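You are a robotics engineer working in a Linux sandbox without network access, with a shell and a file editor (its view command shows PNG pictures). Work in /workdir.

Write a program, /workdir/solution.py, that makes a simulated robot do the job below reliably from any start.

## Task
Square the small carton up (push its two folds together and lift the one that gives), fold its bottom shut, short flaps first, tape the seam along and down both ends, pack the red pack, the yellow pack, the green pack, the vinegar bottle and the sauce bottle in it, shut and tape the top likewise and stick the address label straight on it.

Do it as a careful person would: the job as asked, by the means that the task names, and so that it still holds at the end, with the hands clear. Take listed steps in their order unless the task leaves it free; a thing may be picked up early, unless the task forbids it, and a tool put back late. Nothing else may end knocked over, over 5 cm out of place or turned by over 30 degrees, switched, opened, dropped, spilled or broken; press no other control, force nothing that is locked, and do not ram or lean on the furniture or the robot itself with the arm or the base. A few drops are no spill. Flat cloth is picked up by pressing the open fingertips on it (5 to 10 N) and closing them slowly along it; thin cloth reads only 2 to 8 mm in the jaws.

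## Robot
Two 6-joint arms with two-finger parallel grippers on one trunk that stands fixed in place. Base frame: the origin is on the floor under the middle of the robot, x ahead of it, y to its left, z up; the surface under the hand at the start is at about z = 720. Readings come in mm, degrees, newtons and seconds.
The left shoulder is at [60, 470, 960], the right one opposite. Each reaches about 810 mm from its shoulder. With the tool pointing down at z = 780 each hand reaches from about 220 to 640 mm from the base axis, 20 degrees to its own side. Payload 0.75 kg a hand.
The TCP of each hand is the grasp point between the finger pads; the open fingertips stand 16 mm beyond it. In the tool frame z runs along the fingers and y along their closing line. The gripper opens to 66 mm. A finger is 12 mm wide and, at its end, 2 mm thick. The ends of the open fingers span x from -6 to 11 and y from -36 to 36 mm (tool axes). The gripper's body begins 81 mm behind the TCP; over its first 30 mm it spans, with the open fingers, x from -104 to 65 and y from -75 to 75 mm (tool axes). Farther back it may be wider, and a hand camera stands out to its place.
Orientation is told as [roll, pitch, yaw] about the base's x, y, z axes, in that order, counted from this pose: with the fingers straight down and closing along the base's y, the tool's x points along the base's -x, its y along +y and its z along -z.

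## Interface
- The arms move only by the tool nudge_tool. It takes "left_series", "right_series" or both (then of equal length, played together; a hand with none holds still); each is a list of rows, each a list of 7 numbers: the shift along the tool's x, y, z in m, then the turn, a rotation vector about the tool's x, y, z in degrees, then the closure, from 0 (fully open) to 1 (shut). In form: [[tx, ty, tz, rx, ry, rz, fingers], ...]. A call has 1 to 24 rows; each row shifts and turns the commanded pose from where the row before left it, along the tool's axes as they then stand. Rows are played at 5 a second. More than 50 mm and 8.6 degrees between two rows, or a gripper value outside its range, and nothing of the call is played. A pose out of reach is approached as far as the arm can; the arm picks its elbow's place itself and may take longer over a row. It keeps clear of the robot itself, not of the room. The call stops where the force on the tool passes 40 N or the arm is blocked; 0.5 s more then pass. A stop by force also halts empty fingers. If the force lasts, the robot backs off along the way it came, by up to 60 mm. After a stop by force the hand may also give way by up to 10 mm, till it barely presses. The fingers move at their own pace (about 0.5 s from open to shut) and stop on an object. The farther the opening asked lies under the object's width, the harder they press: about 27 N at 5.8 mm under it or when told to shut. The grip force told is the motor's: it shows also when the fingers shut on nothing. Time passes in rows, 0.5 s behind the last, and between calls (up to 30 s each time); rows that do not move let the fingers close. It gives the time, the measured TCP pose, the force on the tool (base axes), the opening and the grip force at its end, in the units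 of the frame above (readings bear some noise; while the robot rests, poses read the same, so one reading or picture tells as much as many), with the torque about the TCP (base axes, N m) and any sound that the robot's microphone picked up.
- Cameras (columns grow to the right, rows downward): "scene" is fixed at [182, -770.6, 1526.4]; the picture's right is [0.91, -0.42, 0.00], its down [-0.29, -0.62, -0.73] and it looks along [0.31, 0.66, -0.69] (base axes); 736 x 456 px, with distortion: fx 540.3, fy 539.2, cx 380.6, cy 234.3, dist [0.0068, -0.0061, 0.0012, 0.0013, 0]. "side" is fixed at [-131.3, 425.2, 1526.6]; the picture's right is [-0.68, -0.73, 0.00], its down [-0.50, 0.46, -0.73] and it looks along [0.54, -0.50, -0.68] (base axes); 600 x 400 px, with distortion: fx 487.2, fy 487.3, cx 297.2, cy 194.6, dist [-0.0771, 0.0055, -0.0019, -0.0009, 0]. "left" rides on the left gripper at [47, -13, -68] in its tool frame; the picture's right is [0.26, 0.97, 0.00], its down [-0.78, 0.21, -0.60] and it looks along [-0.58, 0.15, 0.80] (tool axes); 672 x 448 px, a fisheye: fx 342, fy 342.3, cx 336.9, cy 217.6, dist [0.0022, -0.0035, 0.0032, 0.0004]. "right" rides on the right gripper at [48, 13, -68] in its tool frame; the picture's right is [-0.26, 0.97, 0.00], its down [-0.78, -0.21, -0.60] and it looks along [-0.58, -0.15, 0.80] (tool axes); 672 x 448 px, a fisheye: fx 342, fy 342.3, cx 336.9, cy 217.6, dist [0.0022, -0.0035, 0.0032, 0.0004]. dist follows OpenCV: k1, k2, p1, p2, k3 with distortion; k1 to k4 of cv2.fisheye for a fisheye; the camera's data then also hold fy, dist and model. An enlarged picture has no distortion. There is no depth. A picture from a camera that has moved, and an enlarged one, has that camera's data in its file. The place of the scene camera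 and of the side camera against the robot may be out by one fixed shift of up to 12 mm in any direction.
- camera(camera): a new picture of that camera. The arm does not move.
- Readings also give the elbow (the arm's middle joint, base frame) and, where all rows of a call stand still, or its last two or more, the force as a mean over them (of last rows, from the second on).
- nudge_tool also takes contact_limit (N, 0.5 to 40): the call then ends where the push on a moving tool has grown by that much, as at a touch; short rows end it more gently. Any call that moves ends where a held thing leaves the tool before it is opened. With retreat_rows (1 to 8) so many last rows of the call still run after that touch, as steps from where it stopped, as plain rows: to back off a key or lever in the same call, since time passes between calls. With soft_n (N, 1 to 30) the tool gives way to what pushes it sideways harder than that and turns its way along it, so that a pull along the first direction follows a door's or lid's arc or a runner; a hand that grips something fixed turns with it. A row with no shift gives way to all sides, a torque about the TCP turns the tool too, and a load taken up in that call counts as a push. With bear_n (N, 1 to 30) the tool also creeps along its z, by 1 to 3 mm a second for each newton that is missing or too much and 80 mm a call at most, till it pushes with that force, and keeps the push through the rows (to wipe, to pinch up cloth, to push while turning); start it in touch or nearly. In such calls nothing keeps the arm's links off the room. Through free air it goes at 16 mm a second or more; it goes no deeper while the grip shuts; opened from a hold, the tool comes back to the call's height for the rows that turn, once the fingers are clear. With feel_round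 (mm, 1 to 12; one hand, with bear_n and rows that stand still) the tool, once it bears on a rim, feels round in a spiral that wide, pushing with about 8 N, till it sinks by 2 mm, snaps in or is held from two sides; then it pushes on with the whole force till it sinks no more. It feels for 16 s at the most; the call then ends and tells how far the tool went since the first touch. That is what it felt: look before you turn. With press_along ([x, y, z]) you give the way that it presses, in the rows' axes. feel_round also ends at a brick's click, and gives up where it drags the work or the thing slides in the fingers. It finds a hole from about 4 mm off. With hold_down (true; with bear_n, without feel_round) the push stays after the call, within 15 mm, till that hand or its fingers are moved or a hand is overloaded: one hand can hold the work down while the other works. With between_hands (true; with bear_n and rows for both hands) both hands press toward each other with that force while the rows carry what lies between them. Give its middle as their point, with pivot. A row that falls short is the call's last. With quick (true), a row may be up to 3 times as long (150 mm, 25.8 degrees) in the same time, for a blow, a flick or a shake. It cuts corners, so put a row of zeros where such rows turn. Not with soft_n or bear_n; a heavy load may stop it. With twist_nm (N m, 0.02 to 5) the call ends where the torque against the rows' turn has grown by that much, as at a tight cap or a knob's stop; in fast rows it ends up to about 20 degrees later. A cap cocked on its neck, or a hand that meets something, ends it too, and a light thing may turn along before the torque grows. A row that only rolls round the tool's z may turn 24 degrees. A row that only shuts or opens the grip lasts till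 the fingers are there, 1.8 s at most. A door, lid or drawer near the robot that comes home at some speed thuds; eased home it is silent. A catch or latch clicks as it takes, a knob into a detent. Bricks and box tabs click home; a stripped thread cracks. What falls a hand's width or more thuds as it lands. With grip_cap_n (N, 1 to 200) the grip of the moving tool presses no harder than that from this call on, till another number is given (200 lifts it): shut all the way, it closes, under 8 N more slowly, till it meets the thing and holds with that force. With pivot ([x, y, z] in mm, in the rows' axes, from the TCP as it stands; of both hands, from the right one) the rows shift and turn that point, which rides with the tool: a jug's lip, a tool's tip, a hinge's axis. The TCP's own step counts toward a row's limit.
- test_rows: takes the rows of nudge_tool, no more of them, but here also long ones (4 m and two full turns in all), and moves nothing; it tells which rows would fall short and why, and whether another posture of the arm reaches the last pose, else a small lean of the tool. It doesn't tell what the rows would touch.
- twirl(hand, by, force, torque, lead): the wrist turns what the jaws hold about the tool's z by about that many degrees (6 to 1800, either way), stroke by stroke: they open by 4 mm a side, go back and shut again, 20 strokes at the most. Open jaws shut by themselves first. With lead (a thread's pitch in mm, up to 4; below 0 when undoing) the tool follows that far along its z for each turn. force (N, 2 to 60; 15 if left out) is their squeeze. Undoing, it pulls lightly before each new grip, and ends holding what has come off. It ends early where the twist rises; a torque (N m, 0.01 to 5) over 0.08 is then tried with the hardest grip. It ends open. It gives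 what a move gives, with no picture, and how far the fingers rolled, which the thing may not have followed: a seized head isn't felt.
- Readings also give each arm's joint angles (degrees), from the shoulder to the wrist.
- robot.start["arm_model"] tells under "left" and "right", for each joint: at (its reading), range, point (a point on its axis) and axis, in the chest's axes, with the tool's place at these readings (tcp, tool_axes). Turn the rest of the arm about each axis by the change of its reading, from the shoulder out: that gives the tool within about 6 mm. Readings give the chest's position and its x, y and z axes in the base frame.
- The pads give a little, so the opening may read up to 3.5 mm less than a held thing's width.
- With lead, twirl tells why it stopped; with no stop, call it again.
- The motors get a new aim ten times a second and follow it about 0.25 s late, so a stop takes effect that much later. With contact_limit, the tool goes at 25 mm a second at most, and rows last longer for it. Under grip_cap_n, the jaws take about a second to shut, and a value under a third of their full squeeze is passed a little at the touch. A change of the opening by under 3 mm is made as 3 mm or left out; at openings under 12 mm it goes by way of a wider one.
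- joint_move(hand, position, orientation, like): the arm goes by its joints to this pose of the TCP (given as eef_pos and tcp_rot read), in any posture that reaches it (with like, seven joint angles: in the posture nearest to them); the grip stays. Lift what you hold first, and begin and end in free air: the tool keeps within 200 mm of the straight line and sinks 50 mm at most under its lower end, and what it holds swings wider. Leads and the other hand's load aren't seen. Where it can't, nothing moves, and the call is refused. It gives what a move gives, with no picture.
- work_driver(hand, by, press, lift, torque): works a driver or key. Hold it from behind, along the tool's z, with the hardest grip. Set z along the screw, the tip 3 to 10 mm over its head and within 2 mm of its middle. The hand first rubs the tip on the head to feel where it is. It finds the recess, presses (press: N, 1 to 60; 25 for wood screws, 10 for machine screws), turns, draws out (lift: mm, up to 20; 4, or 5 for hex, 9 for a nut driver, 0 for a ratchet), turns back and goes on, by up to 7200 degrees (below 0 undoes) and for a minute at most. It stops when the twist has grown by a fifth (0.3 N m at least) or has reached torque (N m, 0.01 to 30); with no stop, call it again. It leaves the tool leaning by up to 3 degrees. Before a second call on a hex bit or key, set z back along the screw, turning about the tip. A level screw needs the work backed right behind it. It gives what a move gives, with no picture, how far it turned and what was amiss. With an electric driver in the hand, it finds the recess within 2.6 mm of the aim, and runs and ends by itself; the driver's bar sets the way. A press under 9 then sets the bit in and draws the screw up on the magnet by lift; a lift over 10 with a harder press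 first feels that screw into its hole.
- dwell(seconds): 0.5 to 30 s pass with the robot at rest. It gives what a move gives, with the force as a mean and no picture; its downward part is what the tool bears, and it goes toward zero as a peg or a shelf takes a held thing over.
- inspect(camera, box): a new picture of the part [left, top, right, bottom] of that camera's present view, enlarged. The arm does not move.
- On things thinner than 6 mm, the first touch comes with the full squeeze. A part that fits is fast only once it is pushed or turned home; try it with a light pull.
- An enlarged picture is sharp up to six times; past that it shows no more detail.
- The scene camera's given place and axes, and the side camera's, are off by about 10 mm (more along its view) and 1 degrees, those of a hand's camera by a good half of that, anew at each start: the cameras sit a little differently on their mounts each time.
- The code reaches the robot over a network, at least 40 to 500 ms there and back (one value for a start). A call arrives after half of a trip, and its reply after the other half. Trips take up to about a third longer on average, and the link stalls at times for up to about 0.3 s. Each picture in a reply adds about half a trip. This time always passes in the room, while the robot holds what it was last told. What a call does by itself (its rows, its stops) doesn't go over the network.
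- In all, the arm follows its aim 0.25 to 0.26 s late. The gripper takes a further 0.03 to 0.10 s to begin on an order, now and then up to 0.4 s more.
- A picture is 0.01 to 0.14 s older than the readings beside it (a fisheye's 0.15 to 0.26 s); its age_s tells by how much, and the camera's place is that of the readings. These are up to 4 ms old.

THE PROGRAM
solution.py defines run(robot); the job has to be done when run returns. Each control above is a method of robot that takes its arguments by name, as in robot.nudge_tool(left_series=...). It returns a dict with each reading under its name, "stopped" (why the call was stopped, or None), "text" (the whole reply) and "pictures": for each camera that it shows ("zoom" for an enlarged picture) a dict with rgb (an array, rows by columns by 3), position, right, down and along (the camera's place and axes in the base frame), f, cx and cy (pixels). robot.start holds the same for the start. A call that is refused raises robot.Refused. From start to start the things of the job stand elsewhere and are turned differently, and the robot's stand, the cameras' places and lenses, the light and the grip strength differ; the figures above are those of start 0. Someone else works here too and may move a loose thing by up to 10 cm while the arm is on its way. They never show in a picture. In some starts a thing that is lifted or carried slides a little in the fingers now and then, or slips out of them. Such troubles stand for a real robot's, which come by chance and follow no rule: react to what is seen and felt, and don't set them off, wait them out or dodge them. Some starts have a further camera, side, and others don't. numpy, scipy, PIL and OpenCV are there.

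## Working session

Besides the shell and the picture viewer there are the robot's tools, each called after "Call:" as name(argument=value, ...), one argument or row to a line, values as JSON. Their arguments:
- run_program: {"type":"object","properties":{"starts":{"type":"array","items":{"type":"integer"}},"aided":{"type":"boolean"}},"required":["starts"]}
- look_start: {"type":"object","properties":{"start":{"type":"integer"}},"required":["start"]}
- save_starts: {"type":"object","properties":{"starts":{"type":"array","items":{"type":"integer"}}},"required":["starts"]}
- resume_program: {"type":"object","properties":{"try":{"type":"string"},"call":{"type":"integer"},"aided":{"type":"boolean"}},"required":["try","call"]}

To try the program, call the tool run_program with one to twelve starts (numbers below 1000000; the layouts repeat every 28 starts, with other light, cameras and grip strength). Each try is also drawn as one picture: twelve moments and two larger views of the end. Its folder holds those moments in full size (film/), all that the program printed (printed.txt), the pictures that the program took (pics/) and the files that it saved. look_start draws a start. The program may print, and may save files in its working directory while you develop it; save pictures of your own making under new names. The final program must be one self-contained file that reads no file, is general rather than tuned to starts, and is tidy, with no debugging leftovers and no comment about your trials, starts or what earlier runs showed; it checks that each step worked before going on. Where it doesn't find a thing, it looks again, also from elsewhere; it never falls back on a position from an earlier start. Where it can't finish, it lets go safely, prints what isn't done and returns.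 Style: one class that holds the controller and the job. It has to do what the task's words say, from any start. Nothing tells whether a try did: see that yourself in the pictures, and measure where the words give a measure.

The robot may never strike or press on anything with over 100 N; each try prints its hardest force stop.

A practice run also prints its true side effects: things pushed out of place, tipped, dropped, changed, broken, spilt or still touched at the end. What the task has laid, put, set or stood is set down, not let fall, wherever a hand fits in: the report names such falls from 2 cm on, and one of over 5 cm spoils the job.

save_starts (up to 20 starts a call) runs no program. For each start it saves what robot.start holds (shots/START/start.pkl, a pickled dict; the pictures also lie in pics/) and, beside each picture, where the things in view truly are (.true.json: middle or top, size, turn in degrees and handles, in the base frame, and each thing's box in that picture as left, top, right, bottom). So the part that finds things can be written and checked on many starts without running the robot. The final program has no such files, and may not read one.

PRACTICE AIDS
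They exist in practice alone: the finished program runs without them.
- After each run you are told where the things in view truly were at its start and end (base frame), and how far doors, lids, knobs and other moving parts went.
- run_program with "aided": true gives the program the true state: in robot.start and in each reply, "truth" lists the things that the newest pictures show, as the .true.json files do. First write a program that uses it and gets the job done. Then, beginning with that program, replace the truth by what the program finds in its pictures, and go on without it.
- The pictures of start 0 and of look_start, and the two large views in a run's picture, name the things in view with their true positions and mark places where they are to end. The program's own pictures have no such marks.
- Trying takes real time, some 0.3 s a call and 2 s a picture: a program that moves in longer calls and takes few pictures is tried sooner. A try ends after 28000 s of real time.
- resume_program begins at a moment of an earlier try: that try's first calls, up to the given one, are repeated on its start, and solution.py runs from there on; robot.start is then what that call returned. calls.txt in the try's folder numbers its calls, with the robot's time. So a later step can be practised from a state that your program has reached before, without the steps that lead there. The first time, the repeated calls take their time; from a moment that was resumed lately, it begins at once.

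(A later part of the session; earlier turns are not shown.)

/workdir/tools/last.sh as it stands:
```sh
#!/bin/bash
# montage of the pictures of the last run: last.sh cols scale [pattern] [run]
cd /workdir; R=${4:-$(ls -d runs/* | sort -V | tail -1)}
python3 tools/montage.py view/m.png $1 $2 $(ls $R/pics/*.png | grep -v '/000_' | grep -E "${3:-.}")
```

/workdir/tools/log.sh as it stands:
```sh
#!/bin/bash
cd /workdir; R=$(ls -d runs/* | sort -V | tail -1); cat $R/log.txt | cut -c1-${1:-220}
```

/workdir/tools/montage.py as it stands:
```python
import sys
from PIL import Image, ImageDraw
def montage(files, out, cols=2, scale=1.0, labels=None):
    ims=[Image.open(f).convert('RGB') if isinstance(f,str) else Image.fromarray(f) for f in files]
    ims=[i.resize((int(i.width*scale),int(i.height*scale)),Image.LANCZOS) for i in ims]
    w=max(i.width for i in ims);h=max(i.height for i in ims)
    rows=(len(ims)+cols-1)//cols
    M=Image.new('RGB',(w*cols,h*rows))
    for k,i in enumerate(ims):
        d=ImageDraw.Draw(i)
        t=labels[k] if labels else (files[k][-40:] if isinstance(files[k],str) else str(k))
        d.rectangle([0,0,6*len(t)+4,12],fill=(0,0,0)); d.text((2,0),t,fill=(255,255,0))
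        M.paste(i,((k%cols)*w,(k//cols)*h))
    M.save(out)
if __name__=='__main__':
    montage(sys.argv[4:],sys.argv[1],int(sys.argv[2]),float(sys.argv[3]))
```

Call:
resume_program(
  try="054_start13",
  call=219,
  aided=true,
)

```text
start 13: the program crashed; ended at 366 s after 90 calls; force stops 0; side effects: post gun is still touched; picture: runs/060_start13/film.png
truly, at the start (base frame, mm): small carton middle [396.0, 50.0, 722.0], turned -91.0 degrees; red pack middle [400.0, 326.0, 782.0], turned 91.0 degrees; small carton inside top [334.0, 52.0, 798.0], turned -91.0 degrees; yellow pack middle [325.0, 320.0, 782.0], turned 94.0 degrees; green pack middle [250.0, 314.0, 782.0], turned 97.0 degrees; vinegar bottle middle [363.0, 418.0, 772.0], turned 94.0 degrees; sauce bottle middle [273.0, 411.0, 772.0], turned 94.0 degrees; address label middle [442.0, -327.0, 795.0], turned -86.0 degrees; small carton front bottom flap middle [289.0, 53.0, 722.0], turned to 0.0 degrees (shut 90.0, open 0.0); small carton left bottom flap middle [294.0, 88.0, 728.0], turned to 0.0 degrees (shut 90.0, open 0.0); small carton back bottom flap middle [286.0, -97.0, 731.0], turned to 0.0 degrees (shut 90.0, open 0.0); small carton left wall middle [396.0, 85.0, 728.0], turned to 2.0 degrees (shut 90.0, open 0.0); small carton back wall middle [392.0, -100.0, 731.0], turned to 178.0 degrees (shut 90.0, open 0.0); small carton right bottom flap middle [289.0, -132.0, 724.0], turned to -0.0 degrees (shut 90.0, open 0.0); sampler tray middle [322.0, 360.0, 727.0], turned 94.0 degrees; small carton right wall middle [391.0, -135.0, 724.0], turned to 2.0 degrees (shut 90.0, open 0.0)
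truly, at the end (base frame, mm): small carton middle [328.0, -169.0, 864.0], turned -32.0 degrees; red pack middle [400.0, 326.0, 782.0], turned 91.0 degrees; small carton inside top [369.0, -104.0, 926.0], turned -32.0 degrees; yellow pack middle [325.0, 320.0, 782.0], turned 94.0 degrees; green pack middle [250.0, 314.0, 782.0], turned 97.0 degrees; vinegar bottle middle [363.0, 418.0, 772.0], turned 94.0 degrees; sauce bottle middle [273.0, 411.0, 772.0], turned 94.0 degrees; address label middle [442.0, -327.0, 795.0], turned -86.0 degrees; red tape gun middle [158.0, 32.0, 1166.0], turned -32.0 degrees; small carton left bottom flap middle [307.0, -64.0, 928.0], turned to 90.0 degrees (shut 90.0, open 0.0); small carton left wall middle [275.0, -44.0, 864.0], turned to 89.9 degrees (shut 90.0, open 0.0); sampler tray middle [322.0, 360.0, 727.0], turned 94.0 degrees; small carton front bottom flap middle [349.0, -136.0, 932.0], turned to 90.1 degrees (shut 90.0, open 0.0); small carton back bottom flap middle [390.0, -71.0, 932.0], turned to 90.3 degrees (shut 90.0, open 0.0); small carton back wall middle [410.0, -38.0, 864.0], turned to 90.1 degrees (shut 90.0, open 0.0); small carton right bottom flap middle [432.0, -143.0, 928.0], turned to 90.0 degrees (shut 90.0, open 0.0)
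truly, parts that move: small carton front bottom flap turns from 90 (shut) to 0 (open) degrees: 0 at the start, 0 to 90.3 on the way, 90.1 at the end; small carton left bottom flap turns from 90 (shut) to 0 (open) degrees: 0 at the start, 0 to 90 on the way, 90 at the end; small carton back bottom flap turns from 90 (shut) to 0 (open) degrees: 0 at the start, 0 to 90.3 on the way, 90.3 at the end; small carton left wall turns from 90 (shut) to 0 (open) degrees: 2 at the start, 2 to 90 on the way, 89.9 at the end; small carton back wall turns from 90 (shut) to 0 (open) degrees: 178 at the start, 90 to 178 on the way, 90.1 at the end; small carton right bottom flap turns from 90 (shut) to 0 (open) degrees: -0 at the start, -0 to 90 on the way, 90 at the end; small carton right wall turns from 90 (shut) to 0 (open) degrees: 2 at the start, 2 to 90 on the way, 89.9 at the end; small carton right top flap turns from 90 (shut) to 0 (open) degrees: -0 at the start, -0 to -0 on the way, -0 at the end
Traceback (most recent call last):
  File "solution.py", line 24, in run
    d.by(left=Z*10,free=False,push={'left':Z*0},n=3); d.by(left=Z*50); park(d,['left']); r.go(-200,100,50,step=30); r.go(0,200,80,step=30)
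                                                                                                                    ~~~~^^^^^^^^^^^^^^^^^^
  File "/workdir/gunlib.py", line 50, in go
    d.to(right=(p,R),free=False,step=step,n=rows,push={'right':N*F+Z*3.7})
    ~~~~^^^^^^^^^^^^^^^^^^^^^^^^^^^^^^^^^^^^^^^^^^^^^^^^^^^^^^^^^^^^^^^^^^
  File "/workdir/arm.py", line 63, in to
    return s.follow({h:s.line(h,p,R,n) for h,(p,R) in tg.items()},grips,**kw)
           ~~~~~~~~^^^^^^^^^^^^^^^^^^^^^^^^^^^^^^^^^^^^^^^^^^^^^^^^^^^^^^^^^^
  File "/workdir/arm.py", line 29, in follow
    assert q is not None,('unreachable',h,p)
           ^^^^^^^^^^^^^
AssertionError: ('unreachable', 'right', array([ 372.4, -107.7, 1307.4]))
```

```bash
cd /workdir; tools/log.sh 250 | tail -n +7; bash tools/last.sh 3 0.8 'zoom|left' ; tail -1 runs/060*/calls.txt
```

```text
 (170,0,82) rerr[0.6 2.2 1. ] off[ 0. -8.  0.] t306 roller [170.6  -5.8  71. ] F [ 3.7  5.6 -1.3] w 21.8 gunerr [ 3.   6.7 -1. ] 
 (160,-50,82) rerr[-1.7  2.5 -2.4] off[ 0. -8.  0.] t307 roller [158.3  -5.5  17.6] F [ 4.   6.5 -3.2] w 21.8 gunerr [ 0.9  7.6 -1.4] 
 (140,-50,82) rerr[-0.8  1.6 -2.5] off[ 0. -8.  0.] t308 roller [139.2  -6.4  17.5] F [ 3.8  5.6 -2.6] w 21.8 gunerr [ 1.6  7.2 -0.4] 
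 (122,-50,82) rerr[-4.   3.1 -1. ] off[-2.8 -8.   0. ] t310 roller [118.   -4.9  19. ] F [ 4.9  5.8 -4. ] w 21.8 gunerr [ 2.2  7.3 -0.9] 
 (122,-50,82) rerr[-4.2  3.1 -1.5] off[-5.8 -8.   0. ] t311 roller [114.9  -4.9  18.5] F [ 7.7  4.6 -2.8] w 21.8 gunerr [ 1.8  7.6 -0.4] 
 (122,-50,82) rerr[-3.4  2.9 -1.2] off[-8.1 -8.   0. ] t312 roller [112.9  -5.1  18.8] F [ 7.1  6.1 -2.9] w 21.8 gunerr [ 3.   7.7 -0.7]  rip
 (122,-25,82) rerr[-2.1  0.7 -0.7] off[-8.8 -8.   0. ] t313 roller [111.8  -7.3  44.3] F [ 4.7  2.6 -7.3] w 21.8 gunerr [ 3.5  7.8 -0.5]  rip
 (122,0,82) rerr[-2.3  1.7 -0.4] off[-9.5 -8.   0. ] t315 roller [110.9  -6.3  69.6] F [ 4.5 -0.2 -7.4] w 21.8 gunerr [3.4 7.1 0.2]  rip
 (122,20,82) rerr[-26.1   7.4   0.5] off[-9.5 -8.   0. ] t316 roller [86.5 -0.6 90.5] F [-1.  -3.7 -7.3] w 21.8 gunerr [ 3.6  7.9 -0.4]  rip
 (95,20,82) rerr[-0.1  3.  -0.9] off[-6. -8.  0.] t318 roller [88.9 -5.  89.1] F [ 2.3  6.2 -1.9] w 21.8 gunerr [2.9 7.4 0. ] 
 (95,13,82) rerr[0.5 1.4 3.1] off[-6.  -8.   1.5] t319 roller [89.5 -6.6 86.1] F [1.1 4.2 3.3] w 21.8 gunerr [ 3.4  7.4 -0.3] 
 (95,13,82) rerr[ 0.  -0.2  1.8] off[-6.  -8.   2.4] t320 roller [89.  -8.2 86.3] F [-1.  -1.7 -3.7] w 21.8 gunerr [ 3.3  7.1 -0.4] 
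 (75,13,82) rerr[ 3.9 -0.7  0.2] off[-6.  -8.   2.5] t322 roller [72.9 -8.7 85.6] F [2.4 4.9 3.5] w 21.8 gunerr [2.9 8.  0.2]  rip
 (55,13,82) rerr[ 4.5 -0.4 -0.1] off[-6.  -8.   2.4] t323 roller [53.5 -8.4 85.4] F [2.4 4.5 3. ] w 21.8 gunerr [3.9 7.8 0.3]  rip
 (20,13,76) rerr[ 0.5 -2.1 -3.8] off[-6.  -8.  -0.2] t330 roller [ 14.5 -10.1  81.7] F [1.1 5.5 1.6] w 21.8 gunerr [2.9 8.9 2.1]  rip
SAVED
 (-10,13,68) rerr[-2.  -2.8 -4.8] off[-6.  -8.  -3.6] t333 roller [-18.  -10.8  78. ] F [ 1.2 -3.  -0.9] w 21.8 gunerr [1.8 9.3 4.2]  rip, rip
 (-40,13,58) rerr[-6.7 -0.5 -5.3] off[-6.  -8.  -7.3] t335 roller [-52.7  -8.5  74.1] F [ 1.8 -2.8 -4. ] w 21.8 gunerr [-0.2 10.   5.9]  rip
 (-70,13,48) rerr[-4.5 -1.1 -4.3] off[ -6.   -8.  -10.3] t338 roller [-80.5  -9.1  71.4] F [ 2.9 -3.4 -2.6] w 21.8 gunerr [-2.7 10.6  7.3] 
 (-95,13,40) rerr[-3.5  0.7 -3.1] off[ -6.   -8.  -12.5] t340 roller [-104.5   -7.3   69.5] F [ 4.3 -4.  -1. ] w 21.8 gunerr [-4.6 10.6  7.6]  snap, rip
 (-115,13,35) rerr[-11.8   0.3 -12. ] off[  0.   -8.  -12.5] t342 roller [-126.8   -7.7   58.5] F [ 2.6 -4.7 -4.6] w 21.8 gunerr [-4.9  9.4  8. ] 
 (-135,10,32) rerr[-8.8  1.  -7.8] off[  0.   -8.  -12.5] t343 roller [-143.8   -7.    59.6] F [ 4.7 -3.1 -5.6] w 21.8 gunerr [-5.1  9.5  8. ] 
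 (-137,-15,30) rerr[-3.7  3.5 -1.2] off[  0.   -8.  -12.5] t345 roller [-140.7   -4.5   41.3] F [ 3.2 -2.9 -2.8] w 21.8 gunerr [-6.2  9.4  7.6] 
 (-125,-15,30) rerr[ 0.2  4.9 -1.8] off[  0.1  -8.  -12.5] t346 roller [-124.8   -3.1   40.7] F [-7.8  4.8 -5. ] w 21.8 gunerr [-6.7 10.   7.5]  rip
 (-125,-15,30) rerr[ 1.8  4.5 -1.3] off[  1.   -8.  -12.5] t347 roller [-123.1   -3.5   41.2] F [-10.1   5.6  -4.4] w 21.8 gunerr [-6.2  9.7  7.3] 
 (-125,-15,30) rerr[ 1.   3.8 -0.9] off[  1.5  -8.  -12.5] t348 roller [-123.    -4.2   41.5] F [-9.5  5.2 -4. ] w 21.8 gunerr [-5.9  9.5  6.8] 
 (-125,-30,30) rerr[1.1 4.2 2.6] off[  1.8  -8.  -12.5] t350 roller [-122.4   -3.8   30.1] F [-4.7 -0.6 -2. ] w 21.8 gunerr [-6.5 10.6  6. ]  rip
 (-125,-50,30) rerr[0.9 3.7 2. ] off[  2.1  -8.  -12.5] t351 roller [-122.3   -4.3    9.5] F [-4.7 -0.  -2.2] w 21.8 gunerr [-6.4 10.1  6.4]  rip
off (-135,-50,30) rerr[-7.7  3.   2.2] off[  2.1  -8.  -12.5] t352 roller [-140.6   -5.     9.7] F [ 3.4 -4.  -4. ] w 21.8 gunerr [-6.2 10.   5.9] 
off (-150,-50,30) rerr[-6.2  3.   2. ] off[  2.1  -8.  -12.5] t354 roller [-154.1   -5.     9.5] F [ 3.5 -5.1 -4.9] w 21.8 gunerr [-5.8  9.9  6.1] 
off (-170,-50,30) rerr[-4.4  3.   1.8] off[  2.1  -8.  -12.5] t355 roller [-172.3   -5.     9.3] F [ 4.7 -4.  -4.3] w 21.8 gunerr [-6.   9.   6.2] 
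off (-200,-50,30) rerr[-5.3  3.   1.7] off[  2.1  -8.  -12.5] t356 roller [-203.2   -5.     9.2] F [ 5.9 -4.8 -3.3] w 21.8 gunerr [-5.   8.4  5.4] 
 (-200,100,50) rerr[1.9 2.3 1.4] off[  2.1  -8.  -12.5] t366 roller [-196.    -5.7  158.9] F [ 3.6 -4.1 -7.7] w 21.8 gunerr [-2.5  7.7  3.5]  snap
309 366.3 s camera
```

```bash
cd /workdir; ls; wc -l *.py tools/*; ls runs | tail -10
```

```text
__pycache__
arm.py
boxlib.py
dev.py
gunlib.py
kin.py
pics
plan.py
runs
shots
solution.py
st.pkl
st026.pkl
st030.pkl
st032.pkl
st036.pkl
st038.pkl
st039.pkl
st041.pkl
st041a.pkl
st042.pkl
st043.pkl
st045.pkl
st048.pkl
st051.pkl
st052.pkl
st054.pkl
st057.pkl
st058.pkl
st060.pkl
start0
tools
view
   78 arm.py
   19 boxlib.py
  115 dev.py
   54 gunlib.py
   31 kin.py
  112 plan.py
   25 solution.py
   38 tools/exp026.py
    4 tools/last.sh
   11 tools/layout.py
    2 tools/lg.sh
    2 tools/log.sh
   16 tools/montage.py
   17 tools/ortho.py
   14 tools/plot.py
  538 total
051_start13
052_start13
053_start13
054_start13
055_start13
056_start13
057_start13
058_start13
059_start13
060_start13
```

View /workdir/view/m.png

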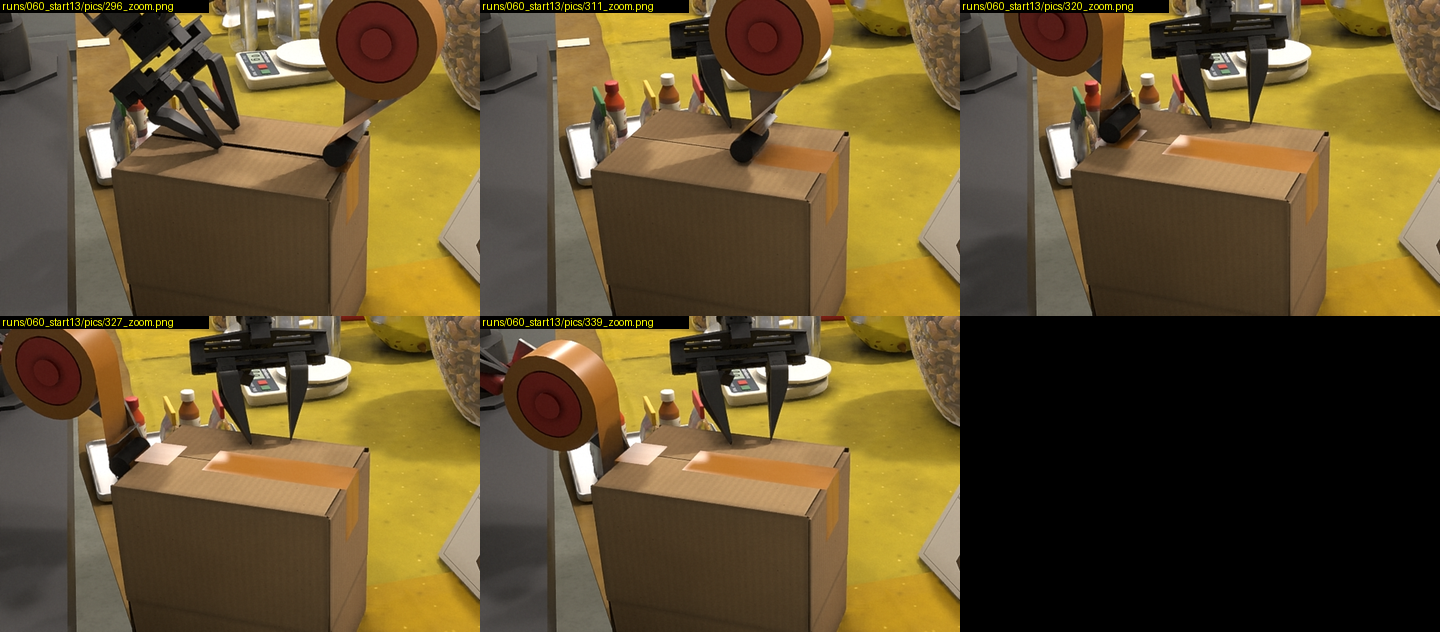

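```bash
cd /workdir; cat dev.py kin.py arm.py boxlib.py
```

```text
"""Development helpers (not part of the final program)."""
import numpy as np, json, pickle
from scipy.spatial.transform import Rotation as Rot
np.set_printoptions(precision=1,suppress=True,linewidth=160)
R0=np.diag([-1.,1,-1])
def unit(v):
    v=np.asarray(v,float); return v/np.linalg.norm(v)
def rpy2R(r): return Rot.from_euler('xyz',r,degrees=True).as_matrix()@R0
def R2rpy(R): return Rot.from_matrix(R@R0).as_euler('xyz',degrees=True)
def rv(v): return Rot.from_rotvec(v,degrees=True).as_matrix()
def Rz(a): return rv([0,0,a])
def Ry(a): return rv([0,a,0])
def Rx(a): return rv([a,0,0])
def logR(R): return Rot.from_matrix(R).as_rotvec(degrees=True)
def frame(z,y=None,x=None):
    z=unit(z)
    if y is not None:
        y=unit(np.asarray(y,float)-z*(z@y)); x=np.cross(y,z)
    else:
        x=unit(np.asarray(x,float)-z*(z@x)); y=np.cross(z,x)
    return np.column_stack([x,y,z])
class Dev:
    def __init__(s,robot,cmd=None):
        s.robot=robot; s.r=robot.start; s.n=0
        s.cmd={h:s.pose(h) for h in('left','right')}
        s.grip={h:(0. if s.r[h+'_width']>64 else 1-s.r[h+'_width']/66 if s.r[h+'_gripper_force']<2 else 1.) for h in('left','right')}
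        s.T={}; s.upd(s.r)
    def upd(s,r):
        for t in r.get('truth',[]): s.T[t['name']]=t
    def pose(s,h): return np.array(s.r[h+'_eef_pos'],float),rpy2R(s.r[h+'_tcp_rot'])
    def rows(s,h,way,grip):
        p,R=s.cmd[h]; out=[]
        for (q,Q),g in zip(way,grip):
            out.append([*(R.T@(q-p)/1000),*logR(R.T@Q),g]); p,R=q,Q
        return [[float(x) for x in r] for r in out]
    def path(s,ways,grips=None,quiet=False,**kw):
        n=len(next(iter(ways.values())))
        for i in range(0,n,24):
            a={}
            for h,w in ways.items():
                g=(grips or {}).get(h,s.grip[h]); g=[g]*n if np.isscalar(g) else g
                a[h+'_series']=s.rows(h,w[i:i+24],g[i:i+24]); s.grip[h]=g[min(i+23,n-1)]
                s.cmd[h]=w[min(i+23,n-1)]
            s.r=s.robot.nudge_tool(**a,**kw); s.upd(s.r); s.heard=getattr(s,'heard','')+''.join(l[6:] for l in s.r['text'].split('\n') if l.startswith('heard'))
            if not quiet: s.show(ways)
            if s.r['stopped']:
                for h in ways: s.cmd[h]=s.pose(h)
                break
        return s.r
    def show(s,hands=('left','right')):
        r=s.r
        for h in hands:
            p,R=s.pose(h)
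            print(f"t{r['t']:.0f} {h[0]} p{p} e{p-s.cmd[h][0]} er{logR(R@s.cmd[h][1].T)} F{np.array(r[h+'_force'])} w{r[h+'_width']} g{r[h+'_gripper_force']} q{np.array(r[h+'_joint angles']).round().astype(int)}",r['stopped'] or '')
        for k,v in r.items():
            if not k.startswith(('left_','right_','chest','left j','right j')) and k not in('t','text','stopped','truth','pictures'): print('   ',k,v)
    def go(s,left=None,right=None,step=40,turn=7,grips=None,**kw):
        tg={h:v for h,v in(('left',left),('right',right)) if v is not None}; n=1
        for h,(p,R) in list(tg.items()):
            p0,Ra=s.cmd[h]; p=p0 if p is None else np.array(p,float); R=Ra if R is None else R; tg[h]=(p,R)
            n=max(n,int(np.ceil(np.linalg.norm(p-p0)/step)),int(np.ceil(np.linalg.norm(logR(Ra.T@R))/turn)))
        ways={}
        for h,(p,R) in tg.items():
            p0,Ra=s.cmd[h]; w=logR(Ra.T@R)
            ways[h]=[(p0+(p-p0)*k/n,Ra@rv(w*k/n)) for k in range(1,n+1)]
        return s.path(ways,grips,**kw)
    def setgrip(s,h,g,n=3,**kw): return s.path({h:[s.cmd[h]]*n},{h:g},**kw)
    def cam(s,c):
        r=s.robot.camera(camera=c); s.upd(r); return r
    def zoom(s,c,box):
        r=s.robot.inspect(camera=c,box=[int(b) for b in box]); s.upd(r); return r
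    def zoomat(s,c,P,half):
        cam=s.robot.start['pictures'][c] if c in s.robot.start.get('pictures',{}) and c in('scene','side') else CAMS[c]
        u,v=project(cam,[P])[0]; H,W=cam['rgb'].shape[:2]
        return s.zoom(c,[max(0,u-half*1.6),max(0,v-half),min(W,u+half*1.6),min(H,v+half)])
    def truth(s,*keys):
        for t in s.r.get('truth',[]):
            if any(k in t['name'] for k in keys): print('   ',{k:v for k,v in t.items() if k not in('box','moves','shut_open','handles')})
CAMS={}
def project(cam,P):
    P=np.atleast_2d(np.asarray(P,float))-np.array(cam['position'])
    X=P@np.array([cam['right'],cam['down'],cam['along']]).T
    x,y=X[:,0]/X[:,2],X[:,1]/X[:,2]; m=cam.get('model'); f=cam['f']; fy=cam.get('fy',f)
    if m=='fisheye':
        r=np.hypot(X[:,0],X[:,1]); th=np.arctan2(r,X[:,2]); k=cam['dist']
        td=th*(1+k[0]*th**2+k[1]*th**4+k[2]*th**6+k[3]*th**8); x,y=X[:,0]/r*td,X[:,1]/r*td
    elif m=='radial':
        k1,k2,p1,p2,k3=cam['dist']; r2=x*x+y*y; d=1+k1*r2+k2*r2**2+k3*r2**3
        x,y=x*d+2*p1*x*y+p2*(r2+2*x*x),y*d+p1*(r2+2*y*y)+2*p2*x*y
    return np.column_stack([f*x+cam['cx'],fy*y+cam['cy']])
def settle(d,tg,n=2,tol=1.5,**kw):
    """tg: hand->(p,R); move and correct by the readings"""
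    d.go(**tg,quiet=True,**kw)
    for i in range(n):
        new={}
        for h,(p,R) in tg.items():
            q,Q=d.pose(h); e=np.array(p)-q; er=logR(R@Q.T)
            if np.linalg.norm(e)>tol or np.linalg.norm(er)>1: new[h]=(d.cmd[h][0]+e*.8,rv(er*.8)@d.cmd[h][1])
        if not new: break
        d.go(**new,quiet=True)
    for h,(p,R) in tg.items():
        q,Q=d.pose(h); print('settled',h,q,'err',q-p,logR(Q@R.T),'cmd-',d.cmd[h][0]-p,'F',np.array(d.r[h+'_force']))
def ang(d):
    print('    ',{t['name'].replace('small carton ',''):t['now'] for t in d.r.get('truth',[]) if 'now' in t},[(t['centre'],t['yaw'],t['tilt']) for t in d.r.get('truth',[]) if t['name']=='small carton'])
import sys as _sys
def tolog():
    _sys.stdout=open('log.txt','w',buffering=1)
def ang(d):
    sh=lambda n:''.join(w[0] for w in n.split()[2:])
    print('    ',' '.join(f"{sh(t['name'])}:{t['now']:.1f}" for t in sorted(d.r.get('truth',[]),key=lambda t:t['name']) if 'now' in t),[(t['centre'],t['yaw'],t['tilt']) for t in d.r.get('truth',[]) if t['name']=='small carton'])
Z=np.array([0,0,1.])
def look(d,c='scene'):
    d.cam(c); sh=lambda n:''.join(w[0] for w in n.split()[2:])
    r=d.cam(c) if False else None
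    print('    ',' '.join(f"{sh(t['name'])}:{t['now']:.1f}" for t in sorted(d.T.values(),key=lambda t:t['name']) if 'now' in t and abs(t['now'])>.3 and sh(t['name']) not in('bw',)),[(t['centre'],t['yaw'],t['tilt']) for t in d.T.values() if t['name']=='small carton'])
import numpy as np
from dev import *
L1=np.hypot(300,59.55); A1=np.degrees(np.arctan2(59.55,300)); L2=300.; L3=199.7
SIDE={'left':1,'right':-1}
def q6(r,h): return np.array(r[h+'_joint angles'],float)[[0,1,3,4,5,6]]
def chain(h,q):
    """joint points, axes, tcp, R"""
    s=SIDE[h]; S=np.array([60,470.*s,960])
    A=Rz(-s*q[0]); B=A@Ry(q[1]); E=S+B@[59.55,0,300]
    C=B@Ry(q[2]-90); W=E+C@[L2,0,0]
    D=C@Rx(SG[h][0]*q[3]); F=D@Ry(q[4]); G=F@Rx(SG[h][1]*q[5])
    R=np.column_stack([-G[:,2],G[:,1],G[:,0]])
    pts=[S,S,E,W,W,W]; ax=[-s*Z,A[:,1],A[:,1],SG[h][0]*C[:,0],D[:,1],SG[h][1]*F[:,0]]
    return np.array(pts),np.array(ax),W+L3*G[:,0],R
SG={'left':(-1,-1),'right':(1,1)}
def fk(h,q): return chain(h,q)[2:]
def ik(h,p,R,like=None):
    s=SIDE[h]; W=np.array(p)-L3*R[:,2]-[60,470*s,960]
    az=np.degrees(np.arctan2(W[1],W[0])); r=np.hypot(W[0],W[1]); d=np.hypot(r,W[2])
    if d>L1+L2: return None
    el=np.degrees(np.arctan2(W[2],r)); a=np.degrees(np.arccos((L1*L1+d*d-L2*L2)/(2*L1*d))); b=np.degrees(np.arccos((L2*L2+d*d-L1*L1)/(2*L2*d)))
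    q2=90-(el+a)-A1; q3=90-q2-(el-b)
    C=Rz(az)@Ry(q2+q3-90); G=np.column_stack([R[:,2],R[:,1],-R[:,0]]); M=C.T@G
    q5=np.degrees(np.arccos(np.clip(M[0,0],-1,1))); q4=np.degrees(np.arctan2(M[1,0],-M[2,0])); q6_=np.degrees(np.arctan2(M[0,1],M[0,2]))
    w=lambda x:(x+180)%360-180
    c=[np.array([-s*az,q2,q3,SG[h][0]*w(q4+k),sg*q5,SG[h][1]*w(q6_+k)]) for k,sg in((0,1),(180,-1))]
    return c[0] if like is None else min(c,key=lambda x:np.abs(x-like)[3:].sum())
def jac(h,q):
    P,A,t,R=chain(h,q)
    return np.vstack([np.cross(A,t-P).T/1000,A.T])
LO=np.array([-175,-104,2,-175,-105,-175.]); HI=np.array([175,70,178,175,126,175.])
from kin import *
KP=np.array([81,300,350,60,100,30.])
FR=np.array([.2,.68,.5,.25,.22,.18])
def grav(h,q):
    P,A,t,R=chain(h,q); g=np.array([0,0,-9.81]); tq=lambda pt,n:np.array([A[i]@np.cross((pt-P[i])/1000,g) if i<n else 0 for i in range(6)])
    return np.array([tq(P[2],2),tq(P[3],3),tq(P[3]+R[:,2]*100,6),tq(P[3]-R[:,0]*30,6)])
SAG=np.array([[0,0,0,0,0,0],[0,0,.277,0,0,0],[0,.208,-.101,.406,.246,0],[0,0,0,0,0,.134]])
def sag(h,q): return (grav(h,q)*SAG).sum(0)
class Bot(Dev):
    def __init__(s,robot,state=None):
        Dev.__init__(s,robot)
        s.des={h:s.pose(h) for h in SIDE}; s.sgn={h:np.zeros(6) for h in SIDE}; s.bias={h:np.zeros(6) for h in SIDE}; s.log=[]
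        s.qd={h:s.q(h) for h in SIDE}; s.calls=0; s.push={h:np.zeros(3) for h in SIDE}
        s.trim={h:np.zeros(3) for h in SIDE}
        if state: s.__dict__.update(state)
    def state(s): return {k:__import__('copy').deepcopy(getattr(s,k)) for k in('cmd','des','sgn','bias','qd','grip','T','push','trim')}
    def q(s,h): return ik(h,*s.pose(h),q6(s.r,h))
    def jmove(s,h,p,R,like=None):
        q=ik(h,p,R,like); pc,Rc=fk(h,q-sag(h,q)-s.bias[h])
        s.r=s.robot.joint_move(hand=h,position=[float(x) for x in pc],orientation=[float(x) for x in R2rpy(Rc)],like=[float(x) for x in np.insert(q,2,0)])
        s.cmd[h]=(pc,Rc); s.des[h]=(np.array(p,float),R); s.qd[h]=s.q(h); s.sgn[h]=np.zeros(6); s.upd(s.r)
    def follow(s,ways,grips=None,free=True,say=False,push=None,servo=None,**kw):
        cw={}
        for h,w in ways.items():
            qp=s.q(h) if free else s.qd[h]; sg=s.sgn[h]; out=[]
            F0=s.push[h]; F1=np.array((push or {}).get(h,F0),float); s.push[h]=F1
            for k,(p,R) in enumerate(w):
                q=ik(h,p,R,qp)
                assert q is not None,('unreachable',h,p)
                if (q<LO).any() or (q>HI).any(): print('LIMIT',h,q)
                sg=np.clip(sg+(q-qp)/.15,-1,1); qp=q
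                F=F0+(F1-F0)*(k+1)/len(w); J=jac(h,q)
                dq=(J[:3].T@F+J[3:].T@(np.cross(R[:,2]*.016,F) if h not in s.moment else s.moment[h]))/KP; dq*=min(1,.045/max(1e-9,np.linalg.norm(J[:3]@dq)))
                pc,Rc=fk(h,q+FR*sg-sag(h,q)-s.bias[h]+np.degrees(dq)); out.append((pc+s.trim[h]*(0 if free else 1),Rc))
            cw[h]=out; s.sgn[h]=sg; s.qd[h]=qp; s.des[h]=w[-1]
        r=s.path(cw,grips,quiet=True,**kw)
        for h in ways:
            e=s.q(h)-s.qd[h]; s.log.append((h,s.qd[h],s.sgn[h],e+s.bias[h]))
            if free or r['stopped']: s.trim[h]=np.zeros(3)
            elif servo is not None:
                for a in servo: s.trim[h]=s.trim[h]+.6*a*(a@(s.des[h][0]-s.pose(h)[0]))
            if r['stopped']: s.push[h]=np.zeros(3); s.des[h]=s.pose(h); s.qd[h]=s.q(h); s.sgn[h]=np.zeros(6)
            elif free and not any('reach' in k for k in r) and np.abs(e).max()<1.5: s.bias[h]=s.bias[h]+s.gain*e
        if say or r['stopped']: s.say(ways)
        return r
    gain=.4; moment={}
    def say(s,hands):
        r=s.r
        for h in hands:
            p,R=s.pose(h)
            print(f"t{r['t']:.0f} {h[0]} p{p} e{p-s.des[h][0]} er{logR(R@s.des[h][1].T)} F{np.array(r[h+'_force'])} w{r[h+'_width']} g{r[h+'_gripper_force']:.0f} q{s.q(h).round().astype(int)}")
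        if r['stopped']: print('   STOP',r['stopped'][:150])
        for k,v in r.items():
            if not k.startswith(('left_','right_','chest','left j','right j','stop')) and k not in('t','text','truth','pictures'): print('   ',k,v)
    def line(s,h,p,R,n):
        p0,Ra=s.des[h]; w=logR(Ra.T@R)
        return [(p0+(p-p0)*k/n,Ra@rv(w*k/n)) for k in range(1,n+1)]
    def to(s,left=None,right=None,step=32,turn=5.5,grips=None,**kw):
        tg={h:v for h,v in(('left',left),('right',right)) if v is not None}; n=kw.pop('n',1)
        for h,(p,R) in list(tg.items()):
            p0,Ra=s.des[h]; p=p0 if p is None else np.array(p,float); R=Ra if R is None else R; tg[h]=(p,R)
            n=max(n,int(np.ceil(np.linalg.norm(p-p0)/step)),int(np.ceil(np.linalg.norm(logR(Ra.T@R))/turn)))
        return s.follow({h:s.line(h,p,R,n) for h,(p,R) in tg.items()},grips,**kw)
    def by(s,left=None,right=None,**kw):
        return s.to(**{h:(s.des[h][0]+v,None) for h,v in(('left',left),('right',right)) if v is not None},**kw)
    def home(s):
        for h in SIDE: s.jmove(h,s.pose(h)[0]+Z*20,R0)
CAMPOS={'left':np.array([47,-13,-68.]),'right':np.array([48,13,-68.])}
def lookpose(h,eye,target,up=None,px_up=18):
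    """tool pose that puts the camera at eye, target px_up degrees above the picture's middle; up = direction of the tool's +x"""
    s=SIDE[h]; ca=unit([-.58,.15*s,.8]); ca=Ry(px_up)@ca
    R=frame(np.array(target,float)-eye,x=np.array(up if up is not None else [-1,0,0.],float))@frame(ca,x=np.array([1.,0,0])).T
    return np.array(eye,float)-R@CAMPOS[h],R
def handzoom(d,h,P,half):
    p,R=d.pose(h); s=SIDE[h]
    cam=dict(position=p+R@CAMPOS[h],right=R@unit([.26*s,.97,0]),down=R@unit([-.78,.21*s,-.6]),along=R@unit([-.58,.15*s,.8]),f=342,cx=336.9,cy=217.6,model='fisheye',dist=[0,0,0,0])
    u,v=project(cam,[P])[0]
    return d.zoom(h,[max(0,u-half),max(0,v-half),min(672,u+half),min(448,v+half)])
from arm import *
def names(d): return {t['name'].replace('small carton ',''):t for t in d.T.values()}
def look(d,c='scene',verbose=False):
    r=d.robot.camera(camera=c); d.upd(r); sh=lambda n:''.join(w[0] for w in n.split()[2:])
    if verbose: print(r.keys(),[t['name'] for t in r.get('truth',[])])
    T=r.get('truth',[])
    print('    ',' '.join(f"{sh(t['name'])}:{t['now']:.1f}" for t in sorted(T,key=lambda t:t['name']) if 'now' in t),[(t['centre'],t['yaw'],t['tilt']) for t in T if t['name']=='small carton'])
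    return r
def az(a): return np.array([np.cos(np.radians(a)),np.sin(np.radians(a)),0])
SG2={'left':-1,'right':1}
def squeeze_pose(h,c,U,dv,half=113.5,lam=50,out=0):
    n=-SG2[h]*U; l=np.radians(lam); z=np.sin(l)*n+np.cos(l)*dv; R=frame(z,x=-n)
    return c-n*(half+out)-R@[-6,0,16],R
def both(c,U,dv,**k): return {h:squeeze_pose(h,c,U,dv,**k) for h in SIDE}
def carry(d,states,F,**k):
    """states: list of (point,U,dv)"""
    for i in range(0,len(states),24):
        s=states[i:i+24]; U=s[-1][1]
        d.follow({h:[squeeze_pose(h,*x,**k)for x in s] for h in SIDE},free=False,push={'left':U*F,'right':-U*F},say=1)
```

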